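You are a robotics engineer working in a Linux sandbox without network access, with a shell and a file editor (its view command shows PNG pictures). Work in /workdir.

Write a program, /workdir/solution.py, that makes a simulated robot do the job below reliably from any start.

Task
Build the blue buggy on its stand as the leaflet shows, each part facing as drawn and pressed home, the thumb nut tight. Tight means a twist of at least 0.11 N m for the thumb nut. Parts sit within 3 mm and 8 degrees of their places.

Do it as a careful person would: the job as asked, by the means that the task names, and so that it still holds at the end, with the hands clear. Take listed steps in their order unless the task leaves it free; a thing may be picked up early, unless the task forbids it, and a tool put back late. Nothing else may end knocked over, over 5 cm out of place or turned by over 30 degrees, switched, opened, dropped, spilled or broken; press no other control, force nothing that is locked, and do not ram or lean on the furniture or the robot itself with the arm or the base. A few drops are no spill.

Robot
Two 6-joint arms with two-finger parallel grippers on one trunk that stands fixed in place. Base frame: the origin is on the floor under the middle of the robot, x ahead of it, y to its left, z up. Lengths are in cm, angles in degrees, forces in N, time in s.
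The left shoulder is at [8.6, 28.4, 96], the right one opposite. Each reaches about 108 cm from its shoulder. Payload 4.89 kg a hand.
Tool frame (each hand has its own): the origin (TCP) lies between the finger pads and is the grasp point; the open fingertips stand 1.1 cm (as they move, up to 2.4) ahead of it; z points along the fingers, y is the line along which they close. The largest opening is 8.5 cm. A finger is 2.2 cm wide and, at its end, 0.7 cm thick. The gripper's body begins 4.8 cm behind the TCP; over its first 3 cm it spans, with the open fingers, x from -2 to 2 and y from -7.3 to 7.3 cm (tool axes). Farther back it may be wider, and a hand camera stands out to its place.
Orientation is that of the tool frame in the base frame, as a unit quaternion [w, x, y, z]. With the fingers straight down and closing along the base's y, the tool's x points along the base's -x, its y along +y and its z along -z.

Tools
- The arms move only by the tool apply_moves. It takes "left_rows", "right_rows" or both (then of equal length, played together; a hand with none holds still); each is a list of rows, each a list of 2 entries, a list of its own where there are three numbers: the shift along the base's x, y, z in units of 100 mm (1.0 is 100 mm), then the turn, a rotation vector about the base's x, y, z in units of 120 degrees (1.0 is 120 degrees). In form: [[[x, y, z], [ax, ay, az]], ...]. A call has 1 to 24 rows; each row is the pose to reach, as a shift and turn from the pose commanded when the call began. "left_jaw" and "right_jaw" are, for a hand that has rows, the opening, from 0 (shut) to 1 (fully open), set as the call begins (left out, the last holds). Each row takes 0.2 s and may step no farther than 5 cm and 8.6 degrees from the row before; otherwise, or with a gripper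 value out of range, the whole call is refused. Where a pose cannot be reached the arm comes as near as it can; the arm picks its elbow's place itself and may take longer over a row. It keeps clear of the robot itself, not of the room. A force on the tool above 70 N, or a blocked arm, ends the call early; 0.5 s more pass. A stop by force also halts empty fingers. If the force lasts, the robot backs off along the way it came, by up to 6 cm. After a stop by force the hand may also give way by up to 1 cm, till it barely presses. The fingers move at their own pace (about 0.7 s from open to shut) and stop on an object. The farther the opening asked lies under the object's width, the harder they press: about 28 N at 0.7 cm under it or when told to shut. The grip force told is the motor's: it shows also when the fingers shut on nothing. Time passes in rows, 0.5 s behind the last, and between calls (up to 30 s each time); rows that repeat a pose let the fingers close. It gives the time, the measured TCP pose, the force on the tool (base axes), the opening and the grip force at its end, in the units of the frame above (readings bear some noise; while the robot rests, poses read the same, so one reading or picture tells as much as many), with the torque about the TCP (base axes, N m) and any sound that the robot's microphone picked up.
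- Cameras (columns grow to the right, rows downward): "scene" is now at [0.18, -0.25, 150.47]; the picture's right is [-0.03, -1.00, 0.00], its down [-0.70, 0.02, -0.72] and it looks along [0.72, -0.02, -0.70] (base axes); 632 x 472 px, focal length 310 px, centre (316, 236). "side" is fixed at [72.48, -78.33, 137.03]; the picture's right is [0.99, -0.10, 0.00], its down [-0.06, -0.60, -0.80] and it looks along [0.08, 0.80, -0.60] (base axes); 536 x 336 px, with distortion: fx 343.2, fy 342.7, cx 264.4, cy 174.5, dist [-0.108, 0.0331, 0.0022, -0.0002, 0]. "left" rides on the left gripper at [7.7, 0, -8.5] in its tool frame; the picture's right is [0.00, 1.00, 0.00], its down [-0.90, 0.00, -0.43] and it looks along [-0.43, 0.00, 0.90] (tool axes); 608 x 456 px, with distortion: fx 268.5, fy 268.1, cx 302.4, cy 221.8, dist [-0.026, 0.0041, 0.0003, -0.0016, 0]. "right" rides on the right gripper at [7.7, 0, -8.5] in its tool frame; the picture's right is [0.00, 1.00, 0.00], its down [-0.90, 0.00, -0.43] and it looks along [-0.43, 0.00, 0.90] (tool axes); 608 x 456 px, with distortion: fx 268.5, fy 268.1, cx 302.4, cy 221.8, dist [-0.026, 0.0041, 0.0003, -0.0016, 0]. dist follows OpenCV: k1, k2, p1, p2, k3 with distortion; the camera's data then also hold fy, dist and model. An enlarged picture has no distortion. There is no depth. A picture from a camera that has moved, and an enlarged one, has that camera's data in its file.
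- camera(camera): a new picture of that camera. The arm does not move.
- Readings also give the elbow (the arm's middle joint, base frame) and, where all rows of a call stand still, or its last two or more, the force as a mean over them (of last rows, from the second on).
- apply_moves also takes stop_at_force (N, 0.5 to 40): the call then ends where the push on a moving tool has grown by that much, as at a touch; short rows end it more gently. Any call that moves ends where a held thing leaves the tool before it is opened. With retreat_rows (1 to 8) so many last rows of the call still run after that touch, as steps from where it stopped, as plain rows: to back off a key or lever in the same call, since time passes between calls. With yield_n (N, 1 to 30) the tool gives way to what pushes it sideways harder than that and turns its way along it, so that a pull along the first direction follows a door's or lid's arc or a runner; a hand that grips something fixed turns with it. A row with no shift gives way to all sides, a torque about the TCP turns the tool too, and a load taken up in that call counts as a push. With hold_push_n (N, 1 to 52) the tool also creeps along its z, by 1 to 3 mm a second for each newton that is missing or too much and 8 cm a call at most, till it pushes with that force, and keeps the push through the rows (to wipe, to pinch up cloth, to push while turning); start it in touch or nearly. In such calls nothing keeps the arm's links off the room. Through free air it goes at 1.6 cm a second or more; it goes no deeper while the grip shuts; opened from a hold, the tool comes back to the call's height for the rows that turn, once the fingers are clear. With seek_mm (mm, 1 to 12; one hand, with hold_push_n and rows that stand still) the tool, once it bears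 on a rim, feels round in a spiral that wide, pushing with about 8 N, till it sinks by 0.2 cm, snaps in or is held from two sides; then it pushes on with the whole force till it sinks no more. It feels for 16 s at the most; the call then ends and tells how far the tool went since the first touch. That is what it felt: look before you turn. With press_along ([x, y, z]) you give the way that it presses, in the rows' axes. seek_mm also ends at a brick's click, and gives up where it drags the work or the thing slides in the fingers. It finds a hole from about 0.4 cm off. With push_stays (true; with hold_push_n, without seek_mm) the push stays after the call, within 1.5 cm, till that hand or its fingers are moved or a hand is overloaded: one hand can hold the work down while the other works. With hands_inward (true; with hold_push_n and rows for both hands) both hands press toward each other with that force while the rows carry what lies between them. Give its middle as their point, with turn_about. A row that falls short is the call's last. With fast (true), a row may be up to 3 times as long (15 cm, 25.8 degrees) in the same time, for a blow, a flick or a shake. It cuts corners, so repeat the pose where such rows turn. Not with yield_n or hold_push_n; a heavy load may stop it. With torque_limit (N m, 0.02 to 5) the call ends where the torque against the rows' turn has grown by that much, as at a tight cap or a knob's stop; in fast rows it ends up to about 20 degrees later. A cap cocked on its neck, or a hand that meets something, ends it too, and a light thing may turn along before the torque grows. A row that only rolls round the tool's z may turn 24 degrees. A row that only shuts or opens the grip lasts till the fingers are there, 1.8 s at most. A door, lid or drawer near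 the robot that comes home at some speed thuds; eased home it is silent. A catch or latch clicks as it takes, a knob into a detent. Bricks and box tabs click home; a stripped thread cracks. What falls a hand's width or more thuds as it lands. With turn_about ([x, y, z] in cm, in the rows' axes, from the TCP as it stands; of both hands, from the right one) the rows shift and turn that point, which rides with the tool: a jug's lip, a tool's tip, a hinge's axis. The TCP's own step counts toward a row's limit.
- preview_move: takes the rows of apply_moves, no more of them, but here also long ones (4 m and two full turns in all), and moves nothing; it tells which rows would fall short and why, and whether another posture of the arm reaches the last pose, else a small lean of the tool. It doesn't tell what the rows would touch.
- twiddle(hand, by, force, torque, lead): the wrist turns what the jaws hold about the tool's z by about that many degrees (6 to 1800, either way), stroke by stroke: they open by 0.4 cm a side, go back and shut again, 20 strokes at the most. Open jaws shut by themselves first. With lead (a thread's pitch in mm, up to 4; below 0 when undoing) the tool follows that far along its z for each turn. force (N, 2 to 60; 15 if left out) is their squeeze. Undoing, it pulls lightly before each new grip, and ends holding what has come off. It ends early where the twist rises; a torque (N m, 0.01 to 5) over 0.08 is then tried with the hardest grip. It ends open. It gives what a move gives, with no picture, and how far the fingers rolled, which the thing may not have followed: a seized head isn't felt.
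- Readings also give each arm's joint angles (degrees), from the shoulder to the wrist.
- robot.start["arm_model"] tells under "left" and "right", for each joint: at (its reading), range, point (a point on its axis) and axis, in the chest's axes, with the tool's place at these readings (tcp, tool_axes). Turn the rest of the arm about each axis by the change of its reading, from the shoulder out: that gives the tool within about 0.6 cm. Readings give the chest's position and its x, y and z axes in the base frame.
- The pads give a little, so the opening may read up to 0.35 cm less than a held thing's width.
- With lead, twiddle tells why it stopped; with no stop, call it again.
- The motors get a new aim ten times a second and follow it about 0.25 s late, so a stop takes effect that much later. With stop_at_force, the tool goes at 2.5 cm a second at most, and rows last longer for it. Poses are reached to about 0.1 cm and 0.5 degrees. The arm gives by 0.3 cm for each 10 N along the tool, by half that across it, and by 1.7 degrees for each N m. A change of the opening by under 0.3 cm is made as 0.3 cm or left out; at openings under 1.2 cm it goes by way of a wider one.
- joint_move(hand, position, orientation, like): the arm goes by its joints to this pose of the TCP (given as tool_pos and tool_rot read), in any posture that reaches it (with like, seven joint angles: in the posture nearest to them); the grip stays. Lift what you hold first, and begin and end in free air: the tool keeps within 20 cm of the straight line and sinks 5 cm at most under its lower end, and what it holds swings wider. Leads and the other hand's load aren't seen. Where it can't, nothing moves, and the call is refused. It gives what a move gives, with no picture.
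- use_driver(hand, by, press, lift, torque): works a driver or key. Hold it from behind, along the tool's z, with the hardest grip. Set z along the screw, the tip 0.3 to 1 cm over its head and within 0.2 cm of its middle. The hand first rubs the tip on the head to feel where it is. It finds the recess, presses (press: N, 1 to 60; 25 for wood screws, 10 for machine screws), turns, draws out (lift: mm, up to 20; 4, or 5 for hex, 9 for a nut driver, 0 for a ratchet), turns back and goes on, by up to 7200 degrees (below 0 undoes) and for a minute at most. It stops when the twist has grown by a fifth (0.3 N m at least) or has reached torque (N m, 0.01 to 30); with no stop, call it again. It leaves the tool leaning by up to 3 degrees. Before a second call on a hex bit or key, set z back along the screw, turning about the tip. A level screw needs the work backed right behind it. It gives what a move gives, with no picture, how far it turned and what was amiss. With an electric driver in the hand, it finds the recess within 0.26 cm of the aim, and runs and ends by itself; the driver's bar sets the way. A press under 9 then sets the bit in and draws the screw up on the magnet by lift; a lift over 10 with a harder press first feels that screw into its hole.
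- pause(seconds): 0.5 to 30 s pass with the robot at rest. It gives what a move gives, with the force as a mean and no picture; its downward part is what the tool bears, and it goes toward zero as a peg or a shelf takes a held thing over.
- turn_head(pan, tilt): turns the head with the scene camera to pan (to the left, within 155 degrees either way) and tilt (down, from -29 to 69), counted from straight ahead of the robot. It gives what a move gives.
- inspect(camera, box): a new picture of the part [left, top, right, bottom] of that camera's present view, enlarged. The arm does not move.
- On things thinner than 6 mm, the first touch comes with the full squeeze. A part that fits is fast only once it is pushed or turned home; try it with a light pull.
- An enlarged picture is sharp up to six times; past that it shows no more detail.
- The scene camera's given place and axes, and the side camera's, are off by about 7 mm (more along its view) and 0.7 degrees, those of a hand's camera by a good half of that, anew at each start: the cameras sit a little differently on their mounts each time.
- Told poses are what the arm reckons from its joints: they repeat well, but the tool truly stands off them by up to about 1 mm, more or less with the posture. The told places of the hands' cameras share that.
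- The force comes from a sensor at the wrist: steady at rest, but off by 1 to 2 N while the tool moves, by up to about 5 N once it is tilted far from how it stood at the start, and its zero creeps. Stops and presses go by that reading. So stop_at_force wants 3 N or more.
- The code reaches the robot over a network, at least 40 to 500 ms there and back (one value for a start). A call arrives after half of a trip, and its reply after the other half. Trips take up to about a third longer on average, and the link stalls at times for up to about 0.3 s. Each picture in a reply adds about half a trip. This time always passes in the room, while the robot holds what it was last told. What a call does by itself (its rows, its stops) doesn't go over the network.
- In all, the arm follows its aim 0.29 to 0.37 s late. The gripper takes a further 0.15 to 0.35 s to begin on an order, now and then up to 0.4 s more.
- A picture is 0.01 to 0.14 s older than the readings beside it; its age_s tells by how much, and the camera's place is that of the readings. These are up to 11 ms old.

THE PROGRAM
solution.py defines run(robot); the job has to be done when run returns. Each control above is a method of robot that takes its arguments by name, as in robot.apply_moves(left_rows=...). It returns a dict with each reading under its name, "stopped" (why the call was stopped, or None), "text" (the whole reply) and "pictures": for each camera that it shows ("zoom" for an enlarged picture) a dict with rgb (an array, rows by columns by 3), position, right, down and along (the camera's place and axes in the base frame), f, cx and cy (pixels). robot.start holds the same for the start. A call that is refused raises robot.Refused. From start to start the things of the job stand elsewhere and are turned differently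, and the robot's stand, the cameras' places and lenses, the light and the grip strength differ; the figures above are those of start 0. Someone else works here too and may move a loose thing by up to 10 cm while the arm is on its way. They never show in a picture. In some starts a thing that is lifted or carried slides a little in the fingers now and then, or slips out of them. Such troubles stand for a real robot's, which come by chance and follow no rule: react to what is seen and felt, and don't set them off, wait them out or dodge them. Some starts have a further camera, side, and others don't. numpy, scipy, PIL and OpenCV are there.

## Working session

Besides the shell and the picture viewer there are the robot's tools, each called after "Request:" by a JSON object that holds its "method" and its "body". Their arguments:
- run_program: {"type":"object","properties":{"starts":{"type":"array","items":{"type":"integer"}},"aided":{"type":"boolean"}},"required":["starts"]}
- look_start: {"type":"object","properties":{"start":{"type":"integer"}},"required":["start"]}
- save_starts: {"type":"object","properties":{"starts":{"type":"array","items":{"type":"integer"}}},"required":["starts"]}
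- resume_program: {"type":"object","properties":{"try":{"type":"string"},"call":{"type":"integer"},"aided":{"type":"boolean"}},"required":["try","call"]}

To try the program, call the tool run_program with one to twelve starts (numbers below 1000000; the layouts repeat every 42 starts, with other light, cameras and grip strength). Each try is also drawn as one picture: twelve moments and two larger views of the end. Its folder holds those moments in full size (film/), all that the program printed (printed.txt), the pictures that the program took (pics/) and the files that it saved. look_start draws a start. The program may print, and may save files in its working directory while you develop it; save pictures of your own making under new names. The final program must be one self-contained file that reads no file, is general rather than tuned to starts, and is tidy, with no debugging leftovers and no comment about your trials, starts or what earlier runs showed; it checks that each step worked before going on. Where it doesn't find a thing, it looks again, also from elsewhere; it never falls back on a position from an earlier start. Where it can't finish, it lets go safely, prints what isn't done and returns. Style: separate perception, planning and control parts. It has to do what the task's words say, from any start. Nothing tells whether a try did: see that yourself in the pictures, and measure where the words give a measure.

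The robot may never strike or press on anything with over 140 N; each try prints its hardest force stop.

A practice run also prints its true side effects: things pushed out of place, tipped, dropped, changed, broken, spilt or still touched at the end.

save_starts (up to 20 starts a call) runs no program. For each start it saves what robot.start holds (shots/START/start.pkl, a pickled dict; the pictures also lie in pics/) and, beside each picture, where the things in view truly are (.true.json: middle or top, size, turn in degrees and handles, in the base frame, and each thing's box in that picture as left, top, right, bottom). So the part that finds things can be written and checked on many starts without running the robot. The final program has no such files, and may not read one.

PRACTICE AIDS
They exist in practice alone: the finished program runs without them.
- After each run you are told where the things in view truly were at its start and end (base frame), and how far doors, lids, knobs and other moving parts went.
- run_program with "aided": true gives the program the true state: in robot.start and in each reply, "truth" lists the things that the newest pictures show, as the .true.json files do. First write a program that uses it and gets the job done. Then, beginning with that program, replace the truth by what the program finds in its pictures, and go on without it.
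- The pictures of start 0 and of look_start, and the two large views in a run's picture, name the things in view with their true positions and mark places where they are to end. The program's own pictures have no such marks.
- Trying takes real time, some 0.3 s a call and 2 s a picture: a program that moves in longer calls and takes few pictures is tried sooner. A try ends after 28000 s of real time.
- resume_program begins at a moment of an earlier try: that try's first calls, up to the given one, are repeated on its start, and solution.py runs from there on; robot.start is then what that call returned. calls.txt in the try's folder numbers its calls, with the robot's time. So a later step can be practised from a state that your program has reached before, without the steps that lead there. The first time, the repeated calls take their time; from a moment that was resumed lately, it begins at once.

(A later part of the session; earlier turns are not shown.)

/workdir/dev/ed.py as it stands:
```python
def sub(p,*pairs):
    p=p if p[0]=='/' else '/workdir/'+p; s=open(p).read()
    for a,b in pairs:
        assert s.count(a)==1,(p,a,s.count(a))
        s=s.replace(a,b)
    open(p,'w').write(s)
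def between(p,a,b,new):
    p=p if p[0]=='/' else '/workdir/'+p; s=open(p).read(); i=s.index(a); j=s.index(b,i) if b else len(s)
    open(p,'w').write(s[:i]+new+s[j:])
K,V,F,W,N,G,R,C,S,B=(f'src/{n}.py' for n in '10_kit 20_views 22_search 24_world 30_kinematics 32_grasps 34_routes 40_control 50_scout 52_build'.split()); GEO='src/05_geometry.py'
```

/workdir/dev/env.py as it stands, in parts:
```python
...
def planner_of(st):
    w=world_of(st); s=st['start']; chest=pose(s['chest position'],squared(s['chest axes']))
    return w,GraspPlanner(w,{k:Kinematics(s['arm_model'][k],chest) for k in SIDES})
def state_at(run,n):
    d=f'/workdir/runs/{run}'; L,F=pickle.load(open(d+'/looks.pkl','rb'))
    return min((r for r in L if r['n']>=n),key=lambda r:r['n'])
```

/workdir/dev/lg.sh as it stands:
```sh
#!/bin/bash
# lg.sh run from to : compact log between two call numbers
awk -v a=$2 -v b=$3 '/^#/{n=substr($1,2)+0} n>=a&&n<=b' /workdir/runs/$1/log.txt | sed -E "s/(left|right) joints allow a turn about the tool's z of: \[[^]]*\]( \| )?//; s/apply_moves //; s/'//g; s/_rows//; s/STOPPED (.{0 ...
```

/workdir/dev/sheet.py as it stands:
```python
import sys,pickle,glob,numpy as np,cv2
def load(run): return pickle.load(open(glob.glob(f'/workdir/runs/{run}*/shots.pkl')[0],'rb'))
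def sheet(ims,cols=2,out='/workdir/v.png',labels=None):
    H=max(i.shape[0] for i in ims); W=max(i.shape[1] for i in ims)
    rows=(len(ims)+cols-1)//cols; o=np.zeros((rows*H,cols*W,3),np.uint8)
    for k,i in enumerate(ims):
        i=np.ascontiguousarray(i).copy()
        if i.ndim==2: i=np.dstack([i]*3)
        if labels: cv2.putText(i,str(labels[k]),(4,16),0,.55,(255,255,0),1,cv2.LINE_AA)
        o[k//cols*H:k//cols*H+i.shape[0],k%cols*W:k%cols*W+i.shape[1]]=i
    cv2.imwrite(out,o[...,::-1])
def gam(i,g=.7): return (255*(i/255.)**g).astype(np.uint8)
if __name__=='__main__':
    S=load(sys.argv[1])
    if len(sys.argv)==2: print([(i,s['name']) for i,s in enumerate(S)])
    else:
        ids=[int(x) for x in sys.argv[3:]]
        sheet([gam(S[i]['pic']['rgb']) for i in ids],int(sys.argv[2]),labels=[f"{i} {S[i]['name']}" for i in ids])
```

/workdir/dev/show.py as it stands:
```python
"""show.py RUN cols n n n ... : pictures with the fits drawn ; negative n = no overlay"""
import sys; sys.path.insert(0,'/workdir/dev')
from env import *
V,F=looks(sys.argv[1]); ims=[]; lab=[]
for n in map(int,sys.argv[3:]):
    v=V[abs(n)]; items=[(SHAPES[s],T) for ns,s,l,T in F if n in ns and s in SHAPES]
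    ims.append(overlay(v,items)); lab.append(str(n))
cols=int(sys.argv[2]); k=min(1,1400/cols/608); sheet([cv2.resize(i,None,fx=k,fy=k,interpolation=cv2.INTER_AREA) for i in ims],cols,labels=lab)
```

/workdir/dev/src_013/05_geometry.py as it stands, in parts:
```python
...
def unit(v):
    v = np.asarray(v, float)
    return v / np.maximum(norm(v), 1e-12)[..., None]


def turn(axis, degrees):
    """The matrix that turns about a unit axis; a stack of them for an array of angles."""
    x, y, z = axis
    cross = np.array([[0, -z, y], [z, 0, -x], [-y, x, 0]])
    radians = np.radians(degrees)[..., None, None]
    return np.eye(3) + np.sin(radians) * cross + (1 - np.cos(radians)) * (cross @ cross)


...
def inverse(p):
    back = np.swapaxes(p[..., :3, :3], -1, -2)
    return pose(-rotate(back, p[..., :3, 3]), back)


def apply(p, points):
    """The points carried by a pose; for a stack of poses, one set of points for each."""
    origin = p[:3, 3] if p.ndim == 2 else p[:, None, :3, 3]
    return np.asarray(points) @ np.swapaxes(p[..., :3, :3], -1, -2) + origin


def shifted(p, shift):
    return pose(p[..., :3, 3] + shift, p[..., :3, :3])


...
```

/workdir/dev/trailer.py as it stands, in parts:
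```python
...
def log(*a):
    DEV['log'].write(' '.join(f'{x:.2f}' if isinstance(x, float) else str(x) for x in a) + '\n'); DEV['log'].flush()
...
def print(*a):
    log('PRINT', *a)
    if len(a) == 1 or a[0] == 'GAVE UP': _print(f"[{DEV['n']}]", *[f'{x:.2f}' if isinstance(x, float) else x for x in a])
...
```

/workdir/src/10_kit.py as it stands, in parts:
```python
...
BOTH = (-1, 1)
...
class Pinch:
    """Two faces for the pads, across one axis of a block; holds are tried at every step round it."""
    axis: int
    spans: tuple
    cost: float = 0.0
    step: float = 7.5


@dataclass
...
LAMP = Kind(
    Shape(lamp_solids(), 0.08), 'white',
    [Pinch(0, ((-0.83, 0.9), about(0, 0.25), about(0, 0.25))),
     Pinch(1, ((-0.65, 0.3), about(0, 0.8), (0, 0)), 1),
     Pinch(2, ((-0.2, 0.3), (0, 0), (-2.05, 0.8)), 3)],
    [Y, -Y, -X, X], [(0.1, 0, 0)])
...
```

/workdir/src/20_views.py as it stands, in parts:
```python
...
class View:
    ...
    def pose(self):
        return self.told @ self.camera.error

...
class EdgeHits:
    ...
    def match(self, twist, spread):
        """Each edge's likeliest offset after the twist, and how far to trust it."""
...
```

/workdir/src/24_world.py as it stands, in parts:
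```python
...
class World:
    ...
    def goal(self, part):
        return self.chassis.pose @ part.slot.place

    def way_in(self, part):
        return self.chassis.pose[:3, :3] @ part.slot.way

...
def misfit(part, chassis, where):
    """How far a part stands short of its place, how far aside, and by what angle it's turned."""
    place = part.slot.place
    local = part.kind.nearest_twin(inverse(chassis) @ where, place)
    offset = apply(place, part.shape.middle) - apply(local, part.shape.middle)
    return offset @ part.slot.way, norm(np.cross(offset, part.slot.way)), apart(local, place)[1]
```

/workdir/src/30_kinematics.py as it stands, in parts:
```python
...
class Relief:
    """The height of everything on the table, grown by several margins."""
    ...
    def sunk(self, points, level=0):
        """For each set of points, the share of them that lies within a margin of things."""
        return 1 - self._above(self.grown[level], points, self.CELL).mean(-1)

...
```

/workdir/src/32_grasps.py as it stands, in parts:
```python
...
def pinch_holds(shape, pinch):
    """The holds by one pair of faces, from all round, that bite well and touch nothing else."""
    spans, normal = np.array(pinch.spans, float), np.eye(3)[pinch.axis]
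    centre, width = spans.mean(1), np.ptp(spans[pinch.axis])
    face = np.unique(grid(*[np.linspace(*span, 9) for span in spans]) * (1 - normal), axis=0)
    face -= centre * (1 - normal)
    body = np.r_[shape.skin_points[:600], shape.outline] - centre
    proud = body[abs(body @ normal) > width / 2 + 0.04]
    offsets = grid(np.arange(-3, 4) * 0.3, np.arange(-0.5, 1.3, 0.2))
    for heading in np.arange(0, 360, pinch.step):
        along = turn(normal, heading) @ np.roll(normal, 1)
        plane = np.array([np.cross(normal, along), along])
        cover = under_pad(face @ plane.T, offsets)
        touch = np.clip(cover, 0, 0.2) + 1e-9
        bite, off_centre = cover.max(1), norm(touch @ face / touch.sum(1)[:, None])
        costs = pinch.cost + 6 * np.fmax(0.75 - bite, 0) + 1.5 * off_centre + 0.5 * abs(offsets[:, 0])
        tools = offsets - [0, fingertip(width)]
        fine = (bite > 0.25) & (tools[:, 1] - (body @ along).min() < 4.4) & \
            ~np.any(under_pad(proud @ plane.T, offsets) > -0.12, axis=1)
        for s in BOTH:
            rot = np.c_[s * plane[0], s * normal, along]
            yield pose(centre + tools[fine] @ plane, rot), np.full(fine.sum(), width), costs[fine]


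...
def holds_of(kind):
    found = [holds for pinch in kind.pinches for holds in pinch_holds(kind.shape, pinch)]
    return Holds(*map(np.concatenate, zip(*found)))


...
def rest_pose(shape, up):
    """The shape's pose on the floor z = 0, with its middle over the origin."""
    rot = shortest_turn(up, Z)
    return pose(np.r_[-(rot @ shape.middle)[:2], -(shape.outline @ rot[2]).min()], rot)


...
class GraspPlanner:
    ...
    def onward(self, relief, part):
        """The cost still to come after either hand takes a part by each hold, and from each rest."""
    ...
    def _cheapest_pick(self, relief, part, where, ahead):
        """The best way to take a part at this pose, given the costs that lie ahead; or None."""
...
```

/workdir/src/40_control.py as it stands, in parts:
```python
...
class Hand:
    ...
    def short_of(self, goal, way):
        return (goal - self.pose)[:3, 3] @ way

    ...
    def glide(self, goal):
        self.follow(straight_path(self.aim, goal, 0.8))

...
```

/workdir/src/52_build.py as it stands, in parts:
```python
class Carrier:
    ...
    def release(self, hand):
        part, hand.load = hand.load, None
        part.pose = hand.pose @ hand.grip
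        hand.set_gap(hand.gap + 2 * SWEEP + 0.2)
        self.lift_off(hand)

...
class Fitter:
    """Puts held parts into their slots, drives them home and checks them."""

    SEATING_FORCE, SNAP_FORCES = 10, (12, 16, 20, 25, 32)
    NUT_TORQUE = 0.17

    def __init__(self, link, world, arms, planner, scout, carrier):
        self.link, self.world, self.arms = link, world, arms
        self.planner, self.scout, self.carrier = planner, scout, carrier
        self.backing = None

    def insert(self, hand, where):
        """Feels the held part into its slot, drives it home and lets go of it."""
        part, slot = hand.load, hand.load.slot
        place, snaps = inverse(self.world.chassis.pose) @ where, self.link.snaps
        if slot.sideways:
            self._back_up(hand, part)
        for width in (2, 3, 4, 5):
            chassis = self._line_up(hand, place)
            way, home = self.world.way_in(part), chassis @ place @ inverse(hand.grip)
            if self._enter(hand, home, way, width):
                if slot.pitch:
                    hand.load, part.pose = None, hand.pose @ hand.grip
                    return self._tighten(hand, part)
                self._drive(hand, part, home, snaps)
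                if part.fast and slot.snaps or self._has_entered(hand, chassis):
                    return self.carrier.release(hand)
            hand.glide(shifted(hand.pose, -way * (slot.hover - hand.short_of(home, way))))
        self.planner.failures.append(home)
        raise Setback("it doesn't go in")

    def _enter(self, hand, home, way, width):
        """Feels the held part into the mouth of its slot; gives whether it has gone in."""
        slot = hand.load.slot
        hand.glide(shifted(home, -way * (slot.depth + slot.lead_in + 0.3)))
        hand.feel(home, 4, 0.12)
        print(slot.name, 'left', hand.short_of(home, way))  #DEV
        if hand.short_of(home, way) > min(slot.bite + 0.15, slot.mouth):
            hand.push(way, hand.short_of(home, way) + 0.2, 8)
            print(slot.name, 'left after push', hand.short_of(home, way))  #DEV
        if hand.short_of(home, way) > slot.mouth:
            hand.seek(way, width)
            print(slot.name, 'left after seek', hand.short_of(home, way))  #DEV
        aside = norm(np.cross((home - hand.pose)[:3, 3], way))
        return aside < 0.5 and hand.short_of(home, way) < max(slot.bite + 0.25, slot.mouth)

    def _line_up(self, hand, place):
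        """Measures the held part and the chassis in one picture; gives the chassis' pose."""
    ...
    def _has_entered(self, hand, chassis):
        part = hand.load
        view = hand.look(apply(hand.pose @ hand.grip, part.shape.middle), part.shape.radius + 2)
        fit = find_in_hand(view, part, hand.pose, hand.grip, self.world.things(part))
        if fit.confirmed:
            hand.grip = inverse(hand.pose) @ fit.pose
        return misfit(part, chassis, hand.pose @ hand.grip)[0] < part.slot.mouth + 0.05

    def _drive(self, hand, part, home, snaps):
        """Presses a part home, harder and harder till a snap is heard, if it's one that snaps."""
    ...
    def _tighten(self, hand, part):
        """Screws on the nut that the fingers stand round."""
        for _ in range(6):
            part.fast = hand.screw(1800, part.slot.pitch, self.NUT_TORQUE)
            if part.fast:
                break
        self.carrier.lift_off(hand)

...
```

View /workdir/v.png

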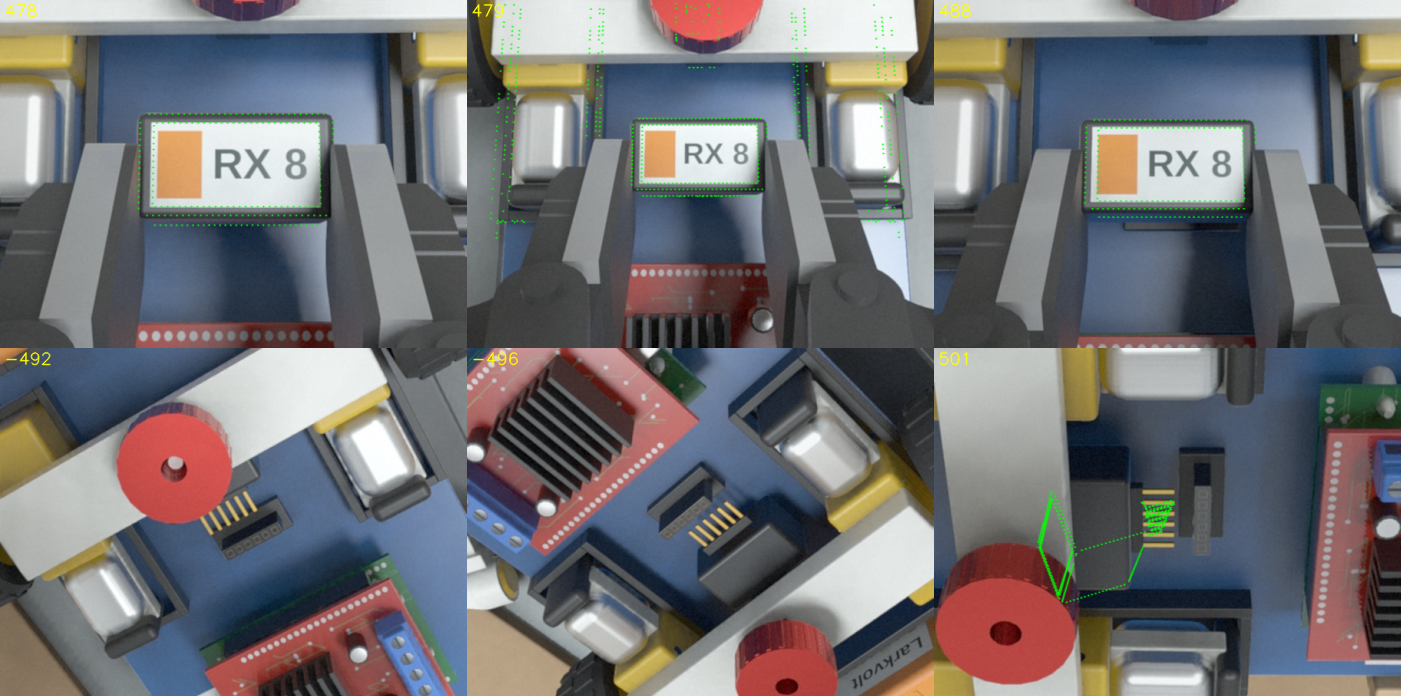

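```bash
cd /workdir; cat > dev/ins2.py <<'E'
import re,glob,sys,numpy as np,collections
R=collections.defaultdict(list)
for f in sorted(sum((glob.glob(f'runs/{b}_*/log.txt') for b in sys.argv[1:]),[])):
    cur=None; lu=None
    for l in open(f):
        m=re.match(r'\s+FIT _line_up chassis \[(\d+)\] e([\d.]+) p[\d.]+ n(\d+) .*\[([^\]]*)\]$',l.strip('\n'))
        if m: lu=(int(m[1]),float(m[2]),int(m[3]),np.array(m[4].split(),float)[:3]); went=None
        m=re.search(r'went since the first touch: \[([^\]]*)\]',l)
        if m and cur: cur['went']=m[1]
        m=re.match(r'PRINT (.*?) left (after push |after seek )?(-?[\d.]+)$',l.strip())
        if m and 'force' not in m[1]:
            if not m[2]: cur=dict(run=f.split('/')[1],lu=lu,left=[]); R[m[1].split()[-1]].append(cur)
            cur['left'].append(float(m[3])); cur['seek']=m[2]=='after seek '
        m=re.match(r'PRINT (.*?) force (\d+) (\w+) left (-?[\d.]+)$',l.strip())
        if m and cur: cur['end']=(int(m[2]),m[3][0],float(m[4]))
for k,v in R.items():
    d=np.array([c['lu'][3] for c in v]); e=np.array([c['lu'][1] for c in v]); end=np.array([c['end'][2] for c in v if 'end' in c] or [0])
    print(k,len(v),'seeks',sum(c['seek'] for c in v),'mean',d.mean(0).round(2),'sd',d.std(0).round(2),'e',e.min(),np.median(e),'least left',min(min(c['left']) for c in v),'end',end.min(),end.max())
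    for c in v:
        if c['seek']: print('    ',c['run'],*c['lu'],c['left'],c.get('went'),c.get('end'))
E
python3 dev/ins2.py 019 020 021
```

```text
motor 66 seeks 0 mean [-0.01 -0.    0.01] sd [0.03 0.04 0.02] e 0.67 0.73 least left -0.04 end -0.12 0.09
clamp 33 seeks 0 mean [0.01 0.   0.01] sd [0.03 0.06 0.02] e 0.67 0.75 least left -0.03 end -0.06 0.05
nut 33 seeks 2 mean [ 0.01 -0.    0.01] sd [0.04 0.04 0.02] e 0.67 0.74 least left 0.37 end 0 0
     021_start20 194 0.74 299 [ 0.08  0.03 -0.  ] [0.92, 0.92, 0.4] 0.05, -0.1, -0.52 None
     021_start61 190 0.72 240 [ 0.02  0.03 -0.01] [0.99, 0.99, 0.46] 0.03, 0.15, -0.45 None
wheel 66 seeks 2 mean [ 0.01 -0.02  0.  ] sd [0.06 0.06 0.03] e 0.51 0.765 least left -0.06 end -0.34 0.03
     021_start27 225 0.51 106 [-0.1   0.06  0.08] [0.95, 0.82, 0.04] 0.16, 0.78, -0.01 (20, 'T', -0.34)
     021_start49 277 0.77 189 [ 0.08 -0.03  0.04] [0.84, 0.75, -0.06] -0.13, -0.8, -0.09 (16, 'T', -0.19)
controller 33 seeks 2 mean [ 0.06  0.03 -0.  ] sd [0.03 0.06 0.02] e 0.72 0.76 least left 0.04 end -0.09 -0.0
     021_start26 275 0.73 264 [ 0.03 -0.1  -0.03] [0.52, 0.51, 0.13] -0.22, -0.08, 0.02 (20, 'T', -0.02)
     021_start49 306 0.78 287 [ 0.11 -0.03  0.02] [0.49, 0.49, 0.05] -0.17, -0.08, -0.42 (20, 'T', -0.07)
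shield 33 seeks 30 mean [ 0.07  0.01 -0.02] sd [0.05 0.04 0.02] e 0.65 0.72 least left -0.25 end -0.28 0.1
     019_start10 322 0.67 338 [ 0.12  0.03 -0.01] [0.56, 0.52, 0.22] 0.06, 0.01, -0.29 (20, 'T', -0.04)
     019_start11 329 0.72 223 [ 0.06 -0.07 -0.05] [0.56, 0.56, 0.47] -0.17, -0.25, -0.09 (16, 'T', -0.02)
     019_start12 322 0.71 260 [ 0.11  0.02 -0.02] [0.57, 0.48, 0.43] -0.15, -0.23, -0.05 (16, 'T', 0.02)
     019_start13 325 0.79 259 [ 0.08  0.03 -0.03] [0.56, 0.44, 0.29] -0.15, -0.18, -0.14 (20, 'T', -0.01)
     019_start14 326 0.78 156 [ 0.06  0.04 -0.03] [0.56, 0.48, 0.45] -0.15, -0.2, -0.03 (16, 'T', 0.08)
     019_start2 325 0.75 186 [ 0.08  0.03 -0.03] [0.55, 0.52, 0.26] 0.0, -0.18, -0.23 (16, 'T', -0.0)
     019_start4 314 0.7 245 [ 0.08  0.04 -0.03] [0.52, 0.47, 0.31] -0.11, -0.23, -0.16 (16, 'T', 0.1)
     019_start5 334 0.74 257 [ 0.14  0.02 -0.03] [0.5, 0.44, 0.31] -0.22, -0.23, -0.15 (16, 'T', -0.02)
     019_start6 337 0.76 248 [0.09 0.05 0.02] [0.47, 0.43, 0.34] -0.21, -0.17, -0.1 (25, 'T', -0.18)
     019_start9 313 0.74 260 [ 0.04  0.01 -0.03] [0.5, 0.46, 0.27] -0.12, -0.08, -0.21 (16, 'T', -0.02)
     020_start16 324 0.76 250 [ 0.04  0.   -0.  ] [0.53, 0.47, 0.25] 0.02, -0.01, -0.22 (12, 'T', 0.06)
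     020_start17 311 0.74 259 [ 0.11  0.   -0.  ] [0.65, 0.44, 0.09] -0.01, -0.09, -0.35 (12, 'T', -0.07)
     020_start19 307 0.71 255 [ 0.08  0.03 -0.04] [0.52, 0.47, 0.04] -0.01, 0.04, -0.41 (12, 'T', -0.01)
     020_start21 316 0.7 248 [ 0.08 -0.   -0.02] [0.55, 0.49, 0.25] 0.01, 0.03, -0.24 (16, 'T', 0.09)
     020_start22 306 0.71 247 [ 0.05 -0.01  0.  ] [0.5, 0.46, 0.28] -0.15, -0.13, -0.16 (16, 'T', -0.02)
     020_start23 320 0.74 263 [ 0.07  0.01 -0.  ] [0.54, 0.49, 0.35] -0.15, -0.21, -0.14 (16, 'T', 0.01)
     020_start24 315 0.7 261 [ 0.07  0.03 -0.05] [0.57, 0.48, 0.18] 0.04, 0.07, -0.32 (12, 'T', -0.01)
     020_start25 309 0.69 252 [ 0.1   0.04 -0.02] [0.51, 0.46, 0.37] -0.13, -0.23, -0.12 (16, 'T', -0.02)
     020_start9 305 0.76 236 [ 0.    0.04 -0.02] [0.53, 0.47, 0.21] -0.17, -0.14, -0.26 (12, 'T', -0.04)
     021_start16 333 0.75 249 [ 0.06  0.05 -0.  ] [0.58, 0.51, 0.45] -0.27, -0.24, -0.08 (20, 'T', -0.06)
     021_start20 310 0.69 252 [ 0.07  0.03 -0.04] [0.5, 0.45, 0.27] -0.16, -0.12, -0.19 (16, 'T', -0.04)
     021_start22 307 0.72 258 [ 0.05  0.01 -0.01] [0.7, 0.45, 0.33] -0.17, -0.13, -0.14 (16, 'T', -0.01)
     021_start26 303 0.72 227 [-0.09 -0.13 -0.04] [0.51, 0.44, 0.25] 0.04, 0.0, -0.21 (16, 'T', -0.05)
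     021_start27 317 0.68 238 [-0.   -0.07 -0.03] [0.53, 0.48, 0.35] -0.15, -0.17, -0.13 (16, 'T', -0.0)
     021_start42 321 0.75 170 [-0.01  0.   -0.06] [0.54, 0.5, 0.22] -0.05, -0.16, -0.25 (12, 'T', 0.0)
     021_start43 311 0.73 246 [ 0.11  0.04 -0.01] [0.71, 0.45, -0.25] 0.17, -0.02, -0.71 (12, 'T', -0.28)
     021_start45 307 0.66 258 [0.14 0.03 0.02] [0.54, 0.49, 0.41] -0.17, -0.25, -0.04 (16, 'T', -0.03)
     021_start49 334 0.73 232 [-0.01 -0.07 -0.03] [0.54, 0.45, 0.14] 0.01, -0.02, -0.33 (25, 'T', -0.07)
     021_start53 361 0.75 255 [ 0.1   0.01 -0.03] [0.48, 0.45, 0.32] -0.16, -0.22, -0.13 (16, 'T', -0.01)
     021_start61 303 0.7 250 [ 0.09  0.01 -0.04] [0.51, 0.46, 0.2] 0.0, -0.07, -0.27 (12, 'T', -0.01)
pack 33 seeks 0 mean [-0.01 -0.03 -0.  ] sd [0.06 0.06 0.02] e 0.54 0.71 least left 0.46 end -0.05 0.28
receiver 33 seeks 17 mean [ 0.02 -0.03  0.  ] sd [0.05 0.07 0.02] e 0.48 0.76 least left -0.38 end -0.74 0.25
     019_start12 458 0.7 91 [ 0.1  -0.08  0.04] [0.64, 0.62, 0.21] 0.11, -0.16, -0.42 (12, 'T', -0.05)
     019_start2 462 0.76 100 [ 0.02 -0.01 -0.  ] [0.7, 0.53, 0.19] -0.17, -0.01, -0.33 (20, 'T', -0.09)
     019_start4 426 0.74 182 [ 0.01 -0.02  0.01] [0.53, 0.49, 0.17] 0.08, -0.05, -0.3 (12, 'T', -0.1)
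     019_start6 483 0.8 114 [0.07 0.03 0.04] [0.58, 0.52, -0.02] 0.05, 0.01, -0.49 (12, 'T', -0.04)
     019_start9 431 0.7 76 [ 0.01 -0.09 -0.04] [0.56, 0.52, 0.17] 0.07, 0.07, -0.33 (12, 'T', -0.09)
     020_start17 562 0.77 171 [ 0.03 -0.1   0.02] [0.55, 0.46, 0.21] 0.03, 0.06, -0.24 (12, 'T', -0.07)
     020_start19 426 0.77 179 [ 0.07  0.11 -0.  ] [0.57, 0.52, 0.1] 0.02, -0.05, -0.41 (12, 'T', -0.0)
     020_start23 439 0.82 162 [ 0.02 -0.11 -0.02] [0.61, 0.45, 0.15] -0.03, 0.11, -0.32 (12, 'T', 0.03)
     020_start24 481 0.63 121 [-0.07  0.06 -0.01] [0.57, 0.57, 0.03] -0.09, 0.08, -0.5 (32, 'F', 0.25)
     021_start16 503 0.76 186 [-0.06 -0.02  0.01] [0.57, 0.54, 0.19] -0.03, -0.17, -0.36 (12, 'T', -0.11)
     021_start20 479 0.48 103 [ 0.11  0.06 -0.  ] [0.46, 0.46, -0.38] 0.17, -0.04, -0.83 (25, 'F', -0.74)
     021_start27 418 0.74 199 [-0.04 -0.14 -0.  ] [0.72, 0.53, 0.22] 0.0, 0.06, -0.28 (12, 'T', -0.02)
     021_start42 433 0.77 203 [-0.05 -0.09 -0.01] [0.53, 0.49, -0.03] -0.01, -0.09, -0.5 (12, 'T', -0.06)
     021_start49 448 0.74 173 [ 0.04 -0.08  0.01] [0.76, 0.44, 0.21] 0.04, 0.08, -0.19 (12, 'T', -0.07)
     021_start50 456 0.75 149 [0.09 0.07 0.01] [0.71, 0.48, 0.18] 0.02, -0.06, -0.31 (12, 'T', -0.05)
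     021_start53 505 0.77 83 [ 0.05 -0.02 -0.  ] [0.6, 0.6, 0.18] -0.29, -0.04, -0.41 (12, 'T', 0.12)
     021_start61 421 0.76 181 [ 0.07 -0.06  0.04] [0.57, 0.5, 0.22] -0.08, -0.13, -0.32 (12, 'T', -0.03)
sensor 31 seeks 13 mean [ 0.01 -0.01 -0.04] sd [0.05 0.04 0.03] e 0.62 0.76 least left 0.18 end -0.09 0.08
     019_start12 508 0.8 187 [ 0.13 -0.04 -0.03] [0.61, 0.6, 0.18] -0.26, -0.28, -0.43 (12, 'T', -0.03)
     019_start13 473 0.72 216 [-0.    0.   -0.05] [0.64, 0.53, 0.19] -0.14, -0.07, -0.32 (12, 'T', -0.0)
     020_start16 494 0.78 193 [ 0.11  0.04 -0.12] [0.56, 0.52, 0.19] -0.12, 0.16, -0.33 (12, 'T', 0.01)
     020_start17 591 0.79 188 [ 0.03  0.   -0.03] [0.54, 0.5, 0.2] 0.01, 0.08, -0.27 (12, 'T', -0.01)
     020_start23 469 0.62 167 [-0.04  0.08  0.  ] [0.58, 0.53, 0.26] -0.11, -0.1, -0.25 (12, 'T', -0.01)
     021_start16 551 0.76 204 [-0.02 -0.02 -0.09] [0.63, 0.61, 0.19] -0.06, 0.27, -0.39 (12, 'T', -0.02)
     021_start26 477 0.72 200 [-0.02 -0.11 -0.08] [0.62, 0.6, 0.21] -0.08, 0.03, -0.37 (12, 'T', 0.01)
     021_start27 469 0.75 171 [-0.02  0.05 -0.05] [0.58, 0.58, 0.27] -0.01, -0.13, -0.28 (12, 'T', 0.02)
     021_start43 487 0.71 169 [ 0.04  0.02 -0.06] [0.58, 0.46, 0.22] 0.05, 0.05, -0.19 (12, 'T', -0.04)
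     021_start45 451 0.75 236 [ 0.04 -0.03 -0.  ] [0.57, 0.52, 0.23] -0.07, 0.01, -0.27 (12, 'T', 0.02)
     021_start49 477 0.78 189 [-0.02  0.03 -0.06] [0.61, 0.6, 0.22] -0.14, -0.28, -0.34 (12, 'T', -0.02)
     021_start50 485 0.75 185 [ 0.   -0.06 -0.04] [0.53, 0.45, 0.19] 0.08, -0.11, -0.25 (12, 'T', -0.06)
     021_start61 470 0.78 183 [-0.03 -0.05 -0.06] [0.63, 0.61, 0.29] -0.03, 0.04, -0.29 (12, 'T', 0.02)
lamp 64 seeks 7 mean [ 0.02 -0.03 -0.01] sd [0.06 0.04 0.02] e 0.46 0.79 least left -0.09 end -0.14 0.29
     019_start10 561 0.72 145 [ 0.06 -0.08 -0.06] [0.88, 0.67, 0.23] -0.06, 0.01, -0.4 (12, 'T', 0.0)
     019_start12 582 0.83 42 [ 0.04 -0.08 -0.08] [0.86, 0.86, 0.12] -0.02, 0.03, -0.57 (12, 'T', -0.03)
     019_start2 545 0.75 37 [0.05 0.01 0.01] [1.0, 0.66, 0.16] 0.02, -0.08, -0.46 (12, 'T', 0.12)
     020_start24 575 0.73 62 [-0.11 -0.03 -0.  ] [0.79, 0.79, -0.09] 0.12, -0.08, -0.84 (12, 'T', -0.14)
     021_start20 714 0.64 39 [ 0.1  -0.03  0.01] [0.85, 0.84, 0.27] -0.29, 0.02, -0.58 (12, 'T', -0.03)
     021_start27 544 0.85 63 [-0.03 -0.11 -0.02] [1.09, 1.08, 0.99] 0.07, 0.0, -0.1 None
     021_start27 550 0.8 59 [-0.   -0.03 -0.  ] [0.95, 0.92, 0.54] 0.08, -0.29, -0.34 (32, 'F', -0.08)
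```

```bash
cd /workdir; python3 - <<'E'
import sys; sys.path.insert(0,'dev')
from ed import *
between(B,'''        for width in (2, 3, 4, 5):''','''        self.planner.failures.append(home)''','''        allowance = np.zeros(3)
        for width in (2, 3, 4, 5):
            chassis, way = self._line_up(hand, place), self.world.way_in(part)
            home = shifted(chassis @ place @ inverse(hand.grip), allowance)
            if self._enter(hand, home, way, width) or self.link.snaps > snaps:
                if slot.pitch:
                    hand.load, part.pose = None, hand.pose @ hand.grip
                    return self._tighten(hand, part)
                self._drive(hand, part, home, snaps)
                if part.fast and slot.snaps or self._has_entered(hand, chassis):
                    return self.carrier.release(hand)
            astray = shifted(hand.pose, way * hand.short_of(home, way)) - home
            if hand.short_of(home, way) < self.SUNK_BESIDE:
                allowance -= np.clip(astray[:3, 3], -0.15, 0.15)
            hand.glide(shifted(hand.pose, -way * (slot.hover - hand.short_of(home, way))))
''')
sub(B,('''        return aside < 0.5 and hand.short_of(home, way) < max(slot.bite + 0.25, slot.mouth)
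''','''        return aside < 0.5 and \\
            self.SUNK_BESIDE < hand.short_of(home, way) < max(slot.bite + 0.25, slot.mouth)
'''),
('''    NUT_TORQUE = 0.17
''','''    NUT_TORQUE = 0.17
    SUNK_BESIDE = -0.25  # A part that sinks so far past home with no snap is beside its socket.
'''),
('''        return misfit(part, chassis, hand.pose @ hand.grip)[0] < part.slot.mouth + 0.05
''','''        short, aside, _ = misfit(part, chassis, hand.pose @ hand.grip)
        return self.SUNK_BESIDE < short < part.slot.mouth + 0.05 and aside < 0.45
'''))
E
dev/lg.sh 021_start61 478 530 170 | grep -v "inspect\|jaw: 1.0" | cut -c1-170; python3 dev/show.py 021_start61 3 489 503 516 528 577 694; cp v.png v1.png
```

```text
#481 1305.1 {right: 3} -> [67.11, -3.78, 92.22] F[-0.4, 0.6, 0.3] gap 8.48  
   FIT track_chassis chassis [479, 482] e0.77 p0.67 n489 [78.41 -0.04 80.63] up [ 0. -0.  1.] [ 0.04 -0.    0.01 -0.18 -0.27  0.12]
   FIT _check sensor [479, 482] e0.71 p0.70 n765 [69.46 -0.09 80.46] up [-0.01 -0.    1.  ] [ 0.12 -0.09  0.01 -0.13  0.02  0.29]
   FIT _check sensor [479, 482] e0.71 p0.70 n765 [69.46 -0.09 80.46] up [-0.01 -0.    1.  ] [ 0.01 -0.01 -0.    0.05  0.75  0.75]
   MISFIT distance sensor [0.   0.02 1.08] [ 0.01 -0.01 -0.    0.05  0.76  0.76]
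===== install right lamp from call 482 real 1984
   PICK right lamp None
#483 1317.0 {right: 11, right_jaw: 0.0} -> [77.08, -12.24, 80.86] F[-0.6, 0.5, 0.6] gap 0.0  
#484 1319.9 {right: 9, stop_at_force: 5} -> [77.1, -12.27, 77.4] F[-0.7, -0.1, 0.6] gap 0.0  
#485 1323.7 {right: 14, stop_at_force: 4} -> [77.75, -8.84, 77.4] F[-0.4, -0.6, 0.9] gap 0.0  
#486 1325.0 {right: 1} -> [77.73, -9.02, 77.4] F[-0.2, 0.1, 0.3] gap 0.0  
#487 1327.2 {right: 5} -> [77.74, -9.02, 80.9] F[-0.5, -0.2, -0.4] gap 0.0  
PRINT right lamp: the fingers cant get at it
== locate right lamp
#488 1328.7 {right: 1} -> [77.73, -9.06, 83.86] F[-0.6, 0.1, 0.2] gap 0.0  
#492 1337.2 {right: 7} -> [79.0, -12.17, 86.45] F[-0.2, 0.2, 0.4] gap 8.52  
   FIT find_near lamp [490, 493] e0.77 p0.35 n601 [76.3  -7.82 74.71] up [ 0.   -0.98  0.2 ] [-0.54  0.4  -0.01  0.12 -0.04 14.92]
   PICK right lamp None
#494 1349.5 {right: 12, right_jaw: 0.0} -> [76.62, -10.61, 85.1] F[0.3, 0.0, 0.0] gap 0.0  
#495 1352.9 {right: 12} -> [74.13, -9.03, 83.71] F[-0.4, -0.1, 0.4] gap 0.0  
#496 1355.7 {right: 8} -> [72.55, -8.01, 82.91] F[-0.2, 0.5, 0.7] gap 0.0  
#497 1357.6 {right: 2, stop_at_force: 10} -> [72.49, -7.99, 80.89] F[0.3, 0.2, 1.2] gap 0.0  
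#498 1360.5 {right: 9, stop_at_force: 5} -> [72.52, -7.99, 77.31] F[-0.3, 0.6, 0.5] gap 0.0  
#499 1363.4 {right: 14, stop_at_force: 4} -> [74.22, -8.6, 77.32] F[-0.4, -0.2, 1.3] gap 0.0 STOPPED stopped in row 10 (right hand): force
#500 1364.7 {right: 1} -> [74.01, -8.5, 77.35] F[-0.2, 0.2, 1.4] gap 0.0  
#501 1366.8 {right: 5} -> [74.02, -8.49, 80.79] F[-0.5, 0.1, -0.5] gap 0.0  
PRINT right lamp: the fingers cant get at it
== locate right lamp
#502 1368.2 {right: 1} -> [74.01, -8.51, 82.78] F[-0.7, -0.1, 0.4] gap 0.0  
#506 1377.2 {right: 6} -> [72.43, -9.11, 86.44] F[0.5, 0.2, 0.0] gap 8.48  
   FIT find_near lamp [504, 507] e0.74 p0.42 n480 [76.81 -7.87 74.75] up [ 0.   -0.98  0.2 ] [ 0.13  0.16  0.04 -0.16 -0.04 -1.95]
   PICK right lamp None
#508 1389.2 {right: 12, right_jaw: 0.0} -> [78.54, -9.4, 85.9] F[-0.5, 0.1, -0.1] gap 0.0  
#509 1391.0 {right: 4} -> [80.35, -9.52, 85.81] F[-0.6, 0.3, -0.5] gap 0.0  
#510 1394.0 {right: 5, stop_at_force: 10} -> [80.37, -9.52, 80.78] F[0.1, 0.1, -0.2] gap 0.0  
#511 1397.0 {right: 9, stop_at_force: 5} -> [80.33, -9.45, 77.21] F[-0.2, 0.0, 0.7] gap 0.0  
#512 1400.8 {right: 14, stop_at_force: 4} -> [76.91, -9.48, 77.33] F[1.0, -0.1, 1.1] gap 0.0  
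#513 1402.1 {right: 1} -> [77.06, -9.51, 77.3] F[-0.4, -0.1, -0.2] gap 0.0  
#514 1404.2 {right: 5} -> [77.09, -9.49, 80.8] F[0.1, 0.0, 0.1] gap 0.0  
PRINT right lamp: the fingers cant get at it
== locate right lamp
#515 1405.7 {right: 1} -> [77.02, -9.5, 84.76] F[-0.7, 0.0, 0.0] gap 0.0  
#519 1414.2 {right: 5} -> [72.21, -11.64, 86.46] F[-0.3, 0.7, -0.1] gap 8.52  
   FIT find_near lamp [517, 520] e0.76 p0.37 n532 [76.13 -7.8  74.75] up [ 0.   -0.98  0.2 ] [ 1.69  0.1   0.   -0.04  0.21 -3.32]
   PICK right lamp None
#521 1425.1 {right: 5, right_jaw: 0.0} -> [79.67, -9.42, 85.74] F[-0.9, -0.1, 0.8] gap 0.0  
#522 1428.2 {right: 5, stop_at_force: 10} -> [79.69, -9.41, 80.76] F[-0.1, -0.1, 0.5] gap 0.0  
#523 1431.1 {right: 9, stop_at_force: 5} -> [79.71, -9.4, 77.28] F[-0.2, -0.1, 0.6] gap 0.0  
#524 1435.2 {right: 14, stop_at_force: 4} -> [76.35, -9.49, 77.36] F[0.4, -0.1, 1.7] gap 0.0 STOPPED stopped in row 14 (right hand): force
#525 1436.4 {right: 1} -> [76.56, -9.48, 77.35] F[-0.1, -0.4, 0.2] gap 0.0  
#526 1438.5 {right: 5} -> [76.56, -9.49, 80.86] F[0.4, 0.5, -0.2] gap 0.0  
PRINT right lamp: the fingers cant get at it
== locate right lamp
#527 1440.0 {right: 1} -> [76.59, -9.5, 84.87] F[-0.6, 0.4, 0.0] gap 0.0  Traceback (most recent call last):
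  File "/workdir/dev/show.py", line 6, in <module>
    v=V[abs(n)]; items=[(SHAPES[s],T) for ns,s,l,T in F if n in ns and s in SHAPES]
      ~^^^^^^^^
KeyError: 489
```

```bash
cd /workdir; python3 - <<'E'
import re
for run in ('021_start61','021_start20'):
    L=open(f'runs/{run}/log.txt').read(); L=L[L.index('install right lamp'):]
    print(run,[(m[0],m[1]) for m in re.findall(r'FIT find_near lamp \[(\d+)[^\]]*\] \S+ \S+ \S+ (\[[^\]]*\])',L)][:13])
E
dev/lg.sh 020_start19 484 500 150 | grep -v "inspect\|jaw: 1.0" | cut -c1-150; python3 dev/show.py 021_start61 3 490 493 504 517 520; cp v.png v1.png; grep -n "def stand_solids" -A12 src/10_kit.py;  grep -n "def lamp_solids" -A12 src/10_kit.py
```

```text
021_start61 [('490', '[76.3  -7.82 74.71]'), ('504', '[76.81 -7.87 74.75]'), ('517', '[76.13 -7.8  74.75]'), ('529', '[75.64 -7.78 74.74]'), ('541', '[74.91 -7.75 74.72]'), ('554', '[73.95 -7.69 74.74]'), ('566', '[72.69 -7.82 74.69]'), ('578', '[71.42 -7.78 74.75]'), ('607', '[ 76.15 -18.    75.34]'), ('671', '[70.32 -7.67 74.71]'), ('683', '[70.69 -8.29 74.72]'), ('695', '[69.06 -7.92 74.72]')]
021_start20 [('604', '[ 78.15 -13.39  74.61]'), ('616', '[ 76.41 -12.48  74.59]'), ('628', '[ 77.96 -12.49  74.54]'), ('640', '[ 78.4  -12.55  74.52]'), ('653', '[ 77.31 -12.55  74.57]'), ('665', '[ 76.3  -12.48  74.46]'), ('678', '[ 77.02 -12.53  74.49]'), ('690', '[ 78.16 -12.82  74.55]'), ('859', '[ 79.26 -12.96  74.55]'), ('872', '[ 80.45 -13.43  74.5 ]'), ('885', '[ 81.17 -13.46  74.48]'), ('898', '[ 79.49 -13.08  74.6 ]'), ('910', '[ 78.65 -12.72  74.56]')]
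   FIT track_chassis chassis [481, 484] e0.80 p0.64 n475 [78.39 -0.02 80.57] up [0. 0. 1.] [ 0.09  0.01  0.01  0.1  -0.03  0.01]
   FIT _check sensor [481, 484] e0.77 p0.64 n754 [69.42  0.04 80.42] up [0.01 0.   1.  ] [ 0.03  0.07 -0.04  0.07 -0.45 -0.15]
   FIT _check sensor [481, 484] e0.77 p0.64 n754 [69.42  0.04 80.42] up [0.01 0.   1.  ] [-0.01  0.03 -0.01 -0.06 -0.42 -0.25]
   MISFIT distance sensor [-0.01  0.03  0.48] [-0.01  0.03 -0.01 -0.06 -0.41 -0.25]
===== install right lamp from call 484 real 2184
   PICK right lamp None
#486 1209.1 {right: 14, right_jaw: 0.0} -> [72.88, -8.7, 80.74] F[-0.1, -1.5, 0.7] gap 0.0  
#487 1211.7 {right: 9, stop_at_force: 5} -> [72.94, -8.71, 77.29] F[0.1, -1.3, 0.9] gap 0.0  
#488 1214.1 {right: 14, stop_at_force: 4} -> [74.47, -8.74, 77.28] F[0.4, -2.1, 1.0] gap 0.0 STOPPED stopped in row 9 (right hand): force
#489 1215.1 {right: 1} -> [74.27, -8.77, 77.3] F[0.4, -1.7, 0.8] gap 0.0  
#490 1216.9 {right: 5} -> [74.25, -8.73, 80.77] F[0.1, -1.6, -0.6] gap 0.0  
PRINT right lamp: the fingers cant get at it
== locate right lamp
#491 1218.2 {right: 1} -> [74.25, -8.76, 83.83] F[-0.3, -1.2, 0.5] gap 0.0  
#495 1224.9 {right: 6} -> [73.3, -10.96, 86.35] F[-0.1, -1.1, 0.9] gap 8.52  
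   FIT find_near lamp [493, 496] e0.79 p0.59 n518 [76.64 -8.76 74.66] up [-0.   -0.98  0.2 ] [-0.36  0.01  0.04 -0.12  0.31 -1.68]
   PICK right lamp right cost 29.0 hold 3.2 w 1.73 open 2.3 tilt 3 at [ 0.04 -2.49 -0.26]
#497 1228.9 {right: 4, right_jaw: 0.27} -> [76.78, -8.74, 84.66] F[0.0, -1.3, 0.5] gap 2.36  
#498 1231.2 {right: 4, stop_at_force: 10} -> [76.78, -8.76, 80.68] F[0.2, -1.5, 0.9] gap 2.36  
   FIT pick lamp [499] e0.84 p0.36 n209 [76.64 -8.73 74.67] up [-0.   -0.98  0.2 ] [-0.    0.03  0.01 -0.01 -0.01  0.05]
#500 1232.7 {right: 2} -> [76.79, -8.65, 79.61] F[0.3, -1.4, 1.0] gap 2.36  
65:def stand_solids():
66-    solids = [box((-9.5, 10.9), about(0, 6.2), (-STAND_HEIGHT, -4), 'black'),
67-              box((-9.2, -7.4), about(0, 1.5), (-4, -0.3), 'card'),
68-              box((10.06, 10.7), about(0, 3), (-4, 0.3), 'card')]
69-    for x, s in itertools.product((-4.3, 9.1), BOTH):
70-        solids += [box(about(x, 0.8), (s * 3, s * 5.8), (-4, -0.3), 'card'),
71-                   box(about(x, 0.8), (s * 5.07, s * 5.8), (-0.3, 0.3), 'card')]
72-    return solids
73-
74-
75-def card_solids(side):
76-    def block(x, y, half_x, half_y, top):
77-        return box(about(x, half_x), about(y, half_y), (CARD_THICKNESS, top), 'pink')
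173:def lamp_solids():
174-    return [lathe(0, (0, 0), [(0.795, -0.7), (0.8, 0.3), (0.6, 0.9)], 'white'),
175-            lathe(0, (0, 0), [(0.67, -0.7), (0.5, -0.83)], 'yellow'),
176-            box(about(0.095, 0.545), about(0, 0.54), (-1.25, -0.76), 'white', 0.03),
177-            box(about(0.095, 0.293), about(0, 0.293), (-2.05, -1.25), 'white')]
178-
179-
180-@dataclass
181-class Pinch:
182-    """Two faces for the pads, across one axis of a block; holds are tried at every step round it."""
183-    axis: int
184-    spans: tuple
185-    cost: float = 0.0
```

View /workdir/v1.png

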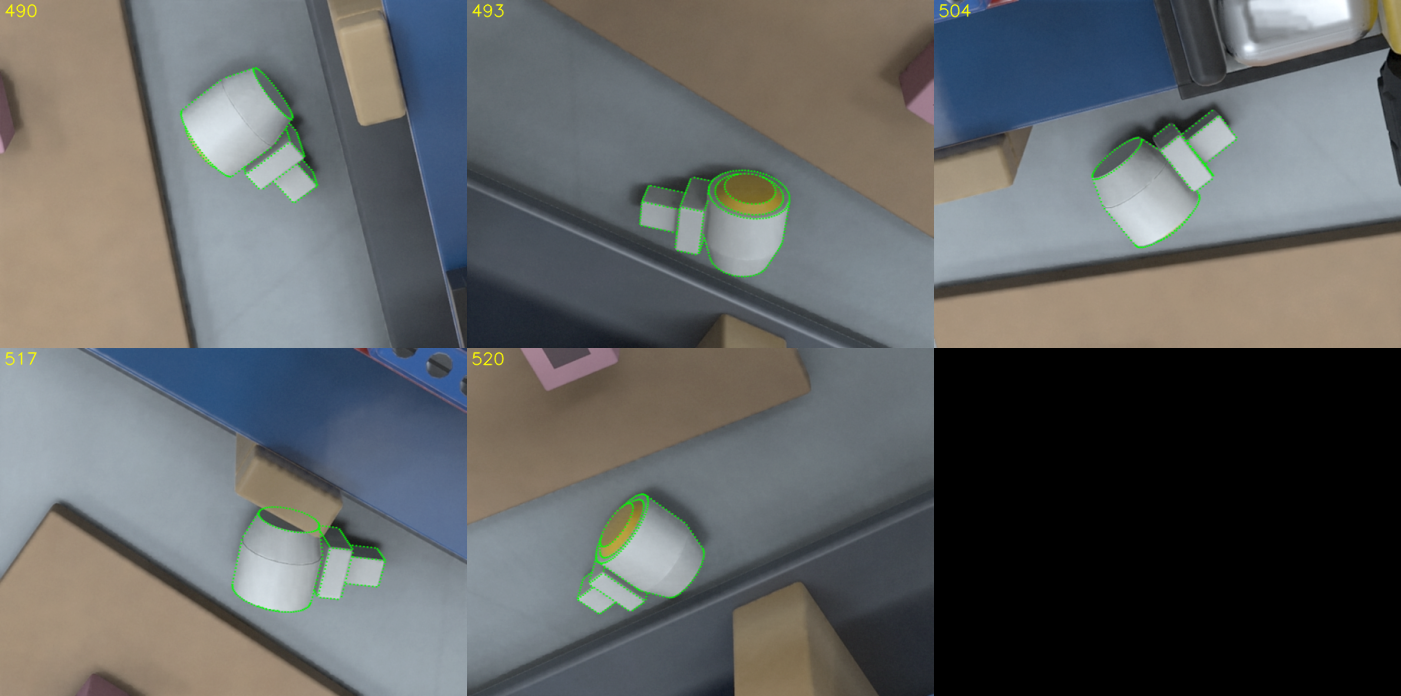

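```bash
cd /workdir; python3 - <<'E'
import sys; sys.path.insert(0,'dev')
from ed import *
sub(K,('''    """Two faces for the pads, across one axis of a block; holds are tried at every step round it."""
''','''    """Two faces for the pads, across one axis of a block; holds are tried at every step round it.

    The block may be rolled about the part's x.
    """
'''),('''    step: float = 7.5
''','''    step: float = 7.5
    roll: float = 0.0
'''),
('''     Pinch(2, ((-0.2, 0.3), (0, 0), (-2.05, 0.8)), 3)],''','''     *(Pinch(2, ((-0.2, 0.3), (0, 0), (-2.065, 0.8)), 3, roll=11 * s) for s in BOTH)],'''))
sub(G,('''    body = np.r_[shape.skin_points[:600], shape.outline] - centre
''','''    block = turn(X, pinch.roll)
    body = np.r_[shape.skin_points[:600], shape.outline] @ block - centre
'''),('''            rot = np.c_[s * plane[0], s * normal, along]
            yield pose(centre + tools[fine] @ plane, rot), np.full(fine.sum(), width), costs[fine]
''','''            poses = pose(centre + tools[fine] @ plane, np.c_[s * plane[0], s * normal, along])
            yield pose(rot=block) @ poses, np.full(fine.sum(), width), costs[fine]
'''))
E
cd dev; cat > r13.py <<'E'
from env import *
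st=state_at('021_start61',482)['state']; w,pl=planner_of(st)
for p in w.parts[:11]: p.fitted=True; p.pose=w.goal(p)
print(len(holds_of(LAMP).costs), w.cards['right'].pose[:3,3]); t0=time.time()
p=w.parts[11]; relief=Relief(w,p); ahead=pl.onward(relief,p)[0]
for x,y in ((70,-7.6),(73,-7.6),(76,-7.6),(76,-8.3),(76,-9),(79,-7.8),(79,-8.7),(83,-8.5),(87,-8.3),(90,-8),(97,20),(100,-20),(93,0)):
    out=[]
    for h in range(0,360,20):
        T=pose(np.array([x,y,w.level]),turn(Z,h))@rest_pose(p.shape,unit((0,-.98,.19)))
        if relief.sunk(apply(T,p.shape.skin_points[:300])+0.1*Z)>0.03 and x!=83: out.append('   .'); continue
        k=pl._cheapest_pick(relief,p,T,ahead); out.append('  --' if k is None else f'{k.cost:3.0f}'+('L' if k.hold.widths>2.5 else ' '))
    print(f'{x:3} {y:5}',*out,f'{time.time()-t0:.0f}s',flush=True)
E
python3 r13.py
```

```text
15152 [ 81.73 -20.48  74.06]
 70  -7.6  23   26    --  34L  30L  17    9   10     .    .   8    8   19   30L  32L  39L  32   26  1s
 73  -7.6  23    --   --  39L  32L  37L  19   12     .    .   9   16   39L  32L  37L   --   --  26  2s
 76  -7.6  25   28    --   --  34L  35L  45L  12     .    .   8    --   --  34L  35L  45L   --  29  2s
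 76  -8.3  23   24   33   42L  32L  32L  15   15    9    9   14    --  42L  32L  32L  31   32   25  3s
 76    -9    .    .    .  29   29     .    .    .    .    .    .    .    .    .  35L  30     .    . 3s
 79  -7.8   --   --   --  40L   --   --   --   8    8   12    --   --  40L   --   --   --  32   25  3s
 79  -8.7  28    --   --  32L  34L   --  15   16   10   10   15    --  32L  34L  45L  30   23   23  4s
 83  -8.5  24    --   --   --   --   --   --   --  11    8   15    --   --   --   --   --   --   -- 4s
 87  -8.3  29     .  26    --   --  38L  37L   --  13    9    8     .  29    --  38L  37L   --   -- 5s
 90    -8  24   23   23   22   25   30L  33L  16    8    8   11   23   23   23   24   30   33L  27  5s
 97    20   9    8    8    8    8    8    8   16   30L  24   23   23   23   23   23   23   23   30L 6s
100   -20  30L  30L   8    8    8    8    8    8    8   30L  30L  24   23   23   23   23   23   24  6s
 93     0  34L  38L   --  29   22   23   30    --  38L  34L  38L  31   27   24   24   27   31   38L 7s
```

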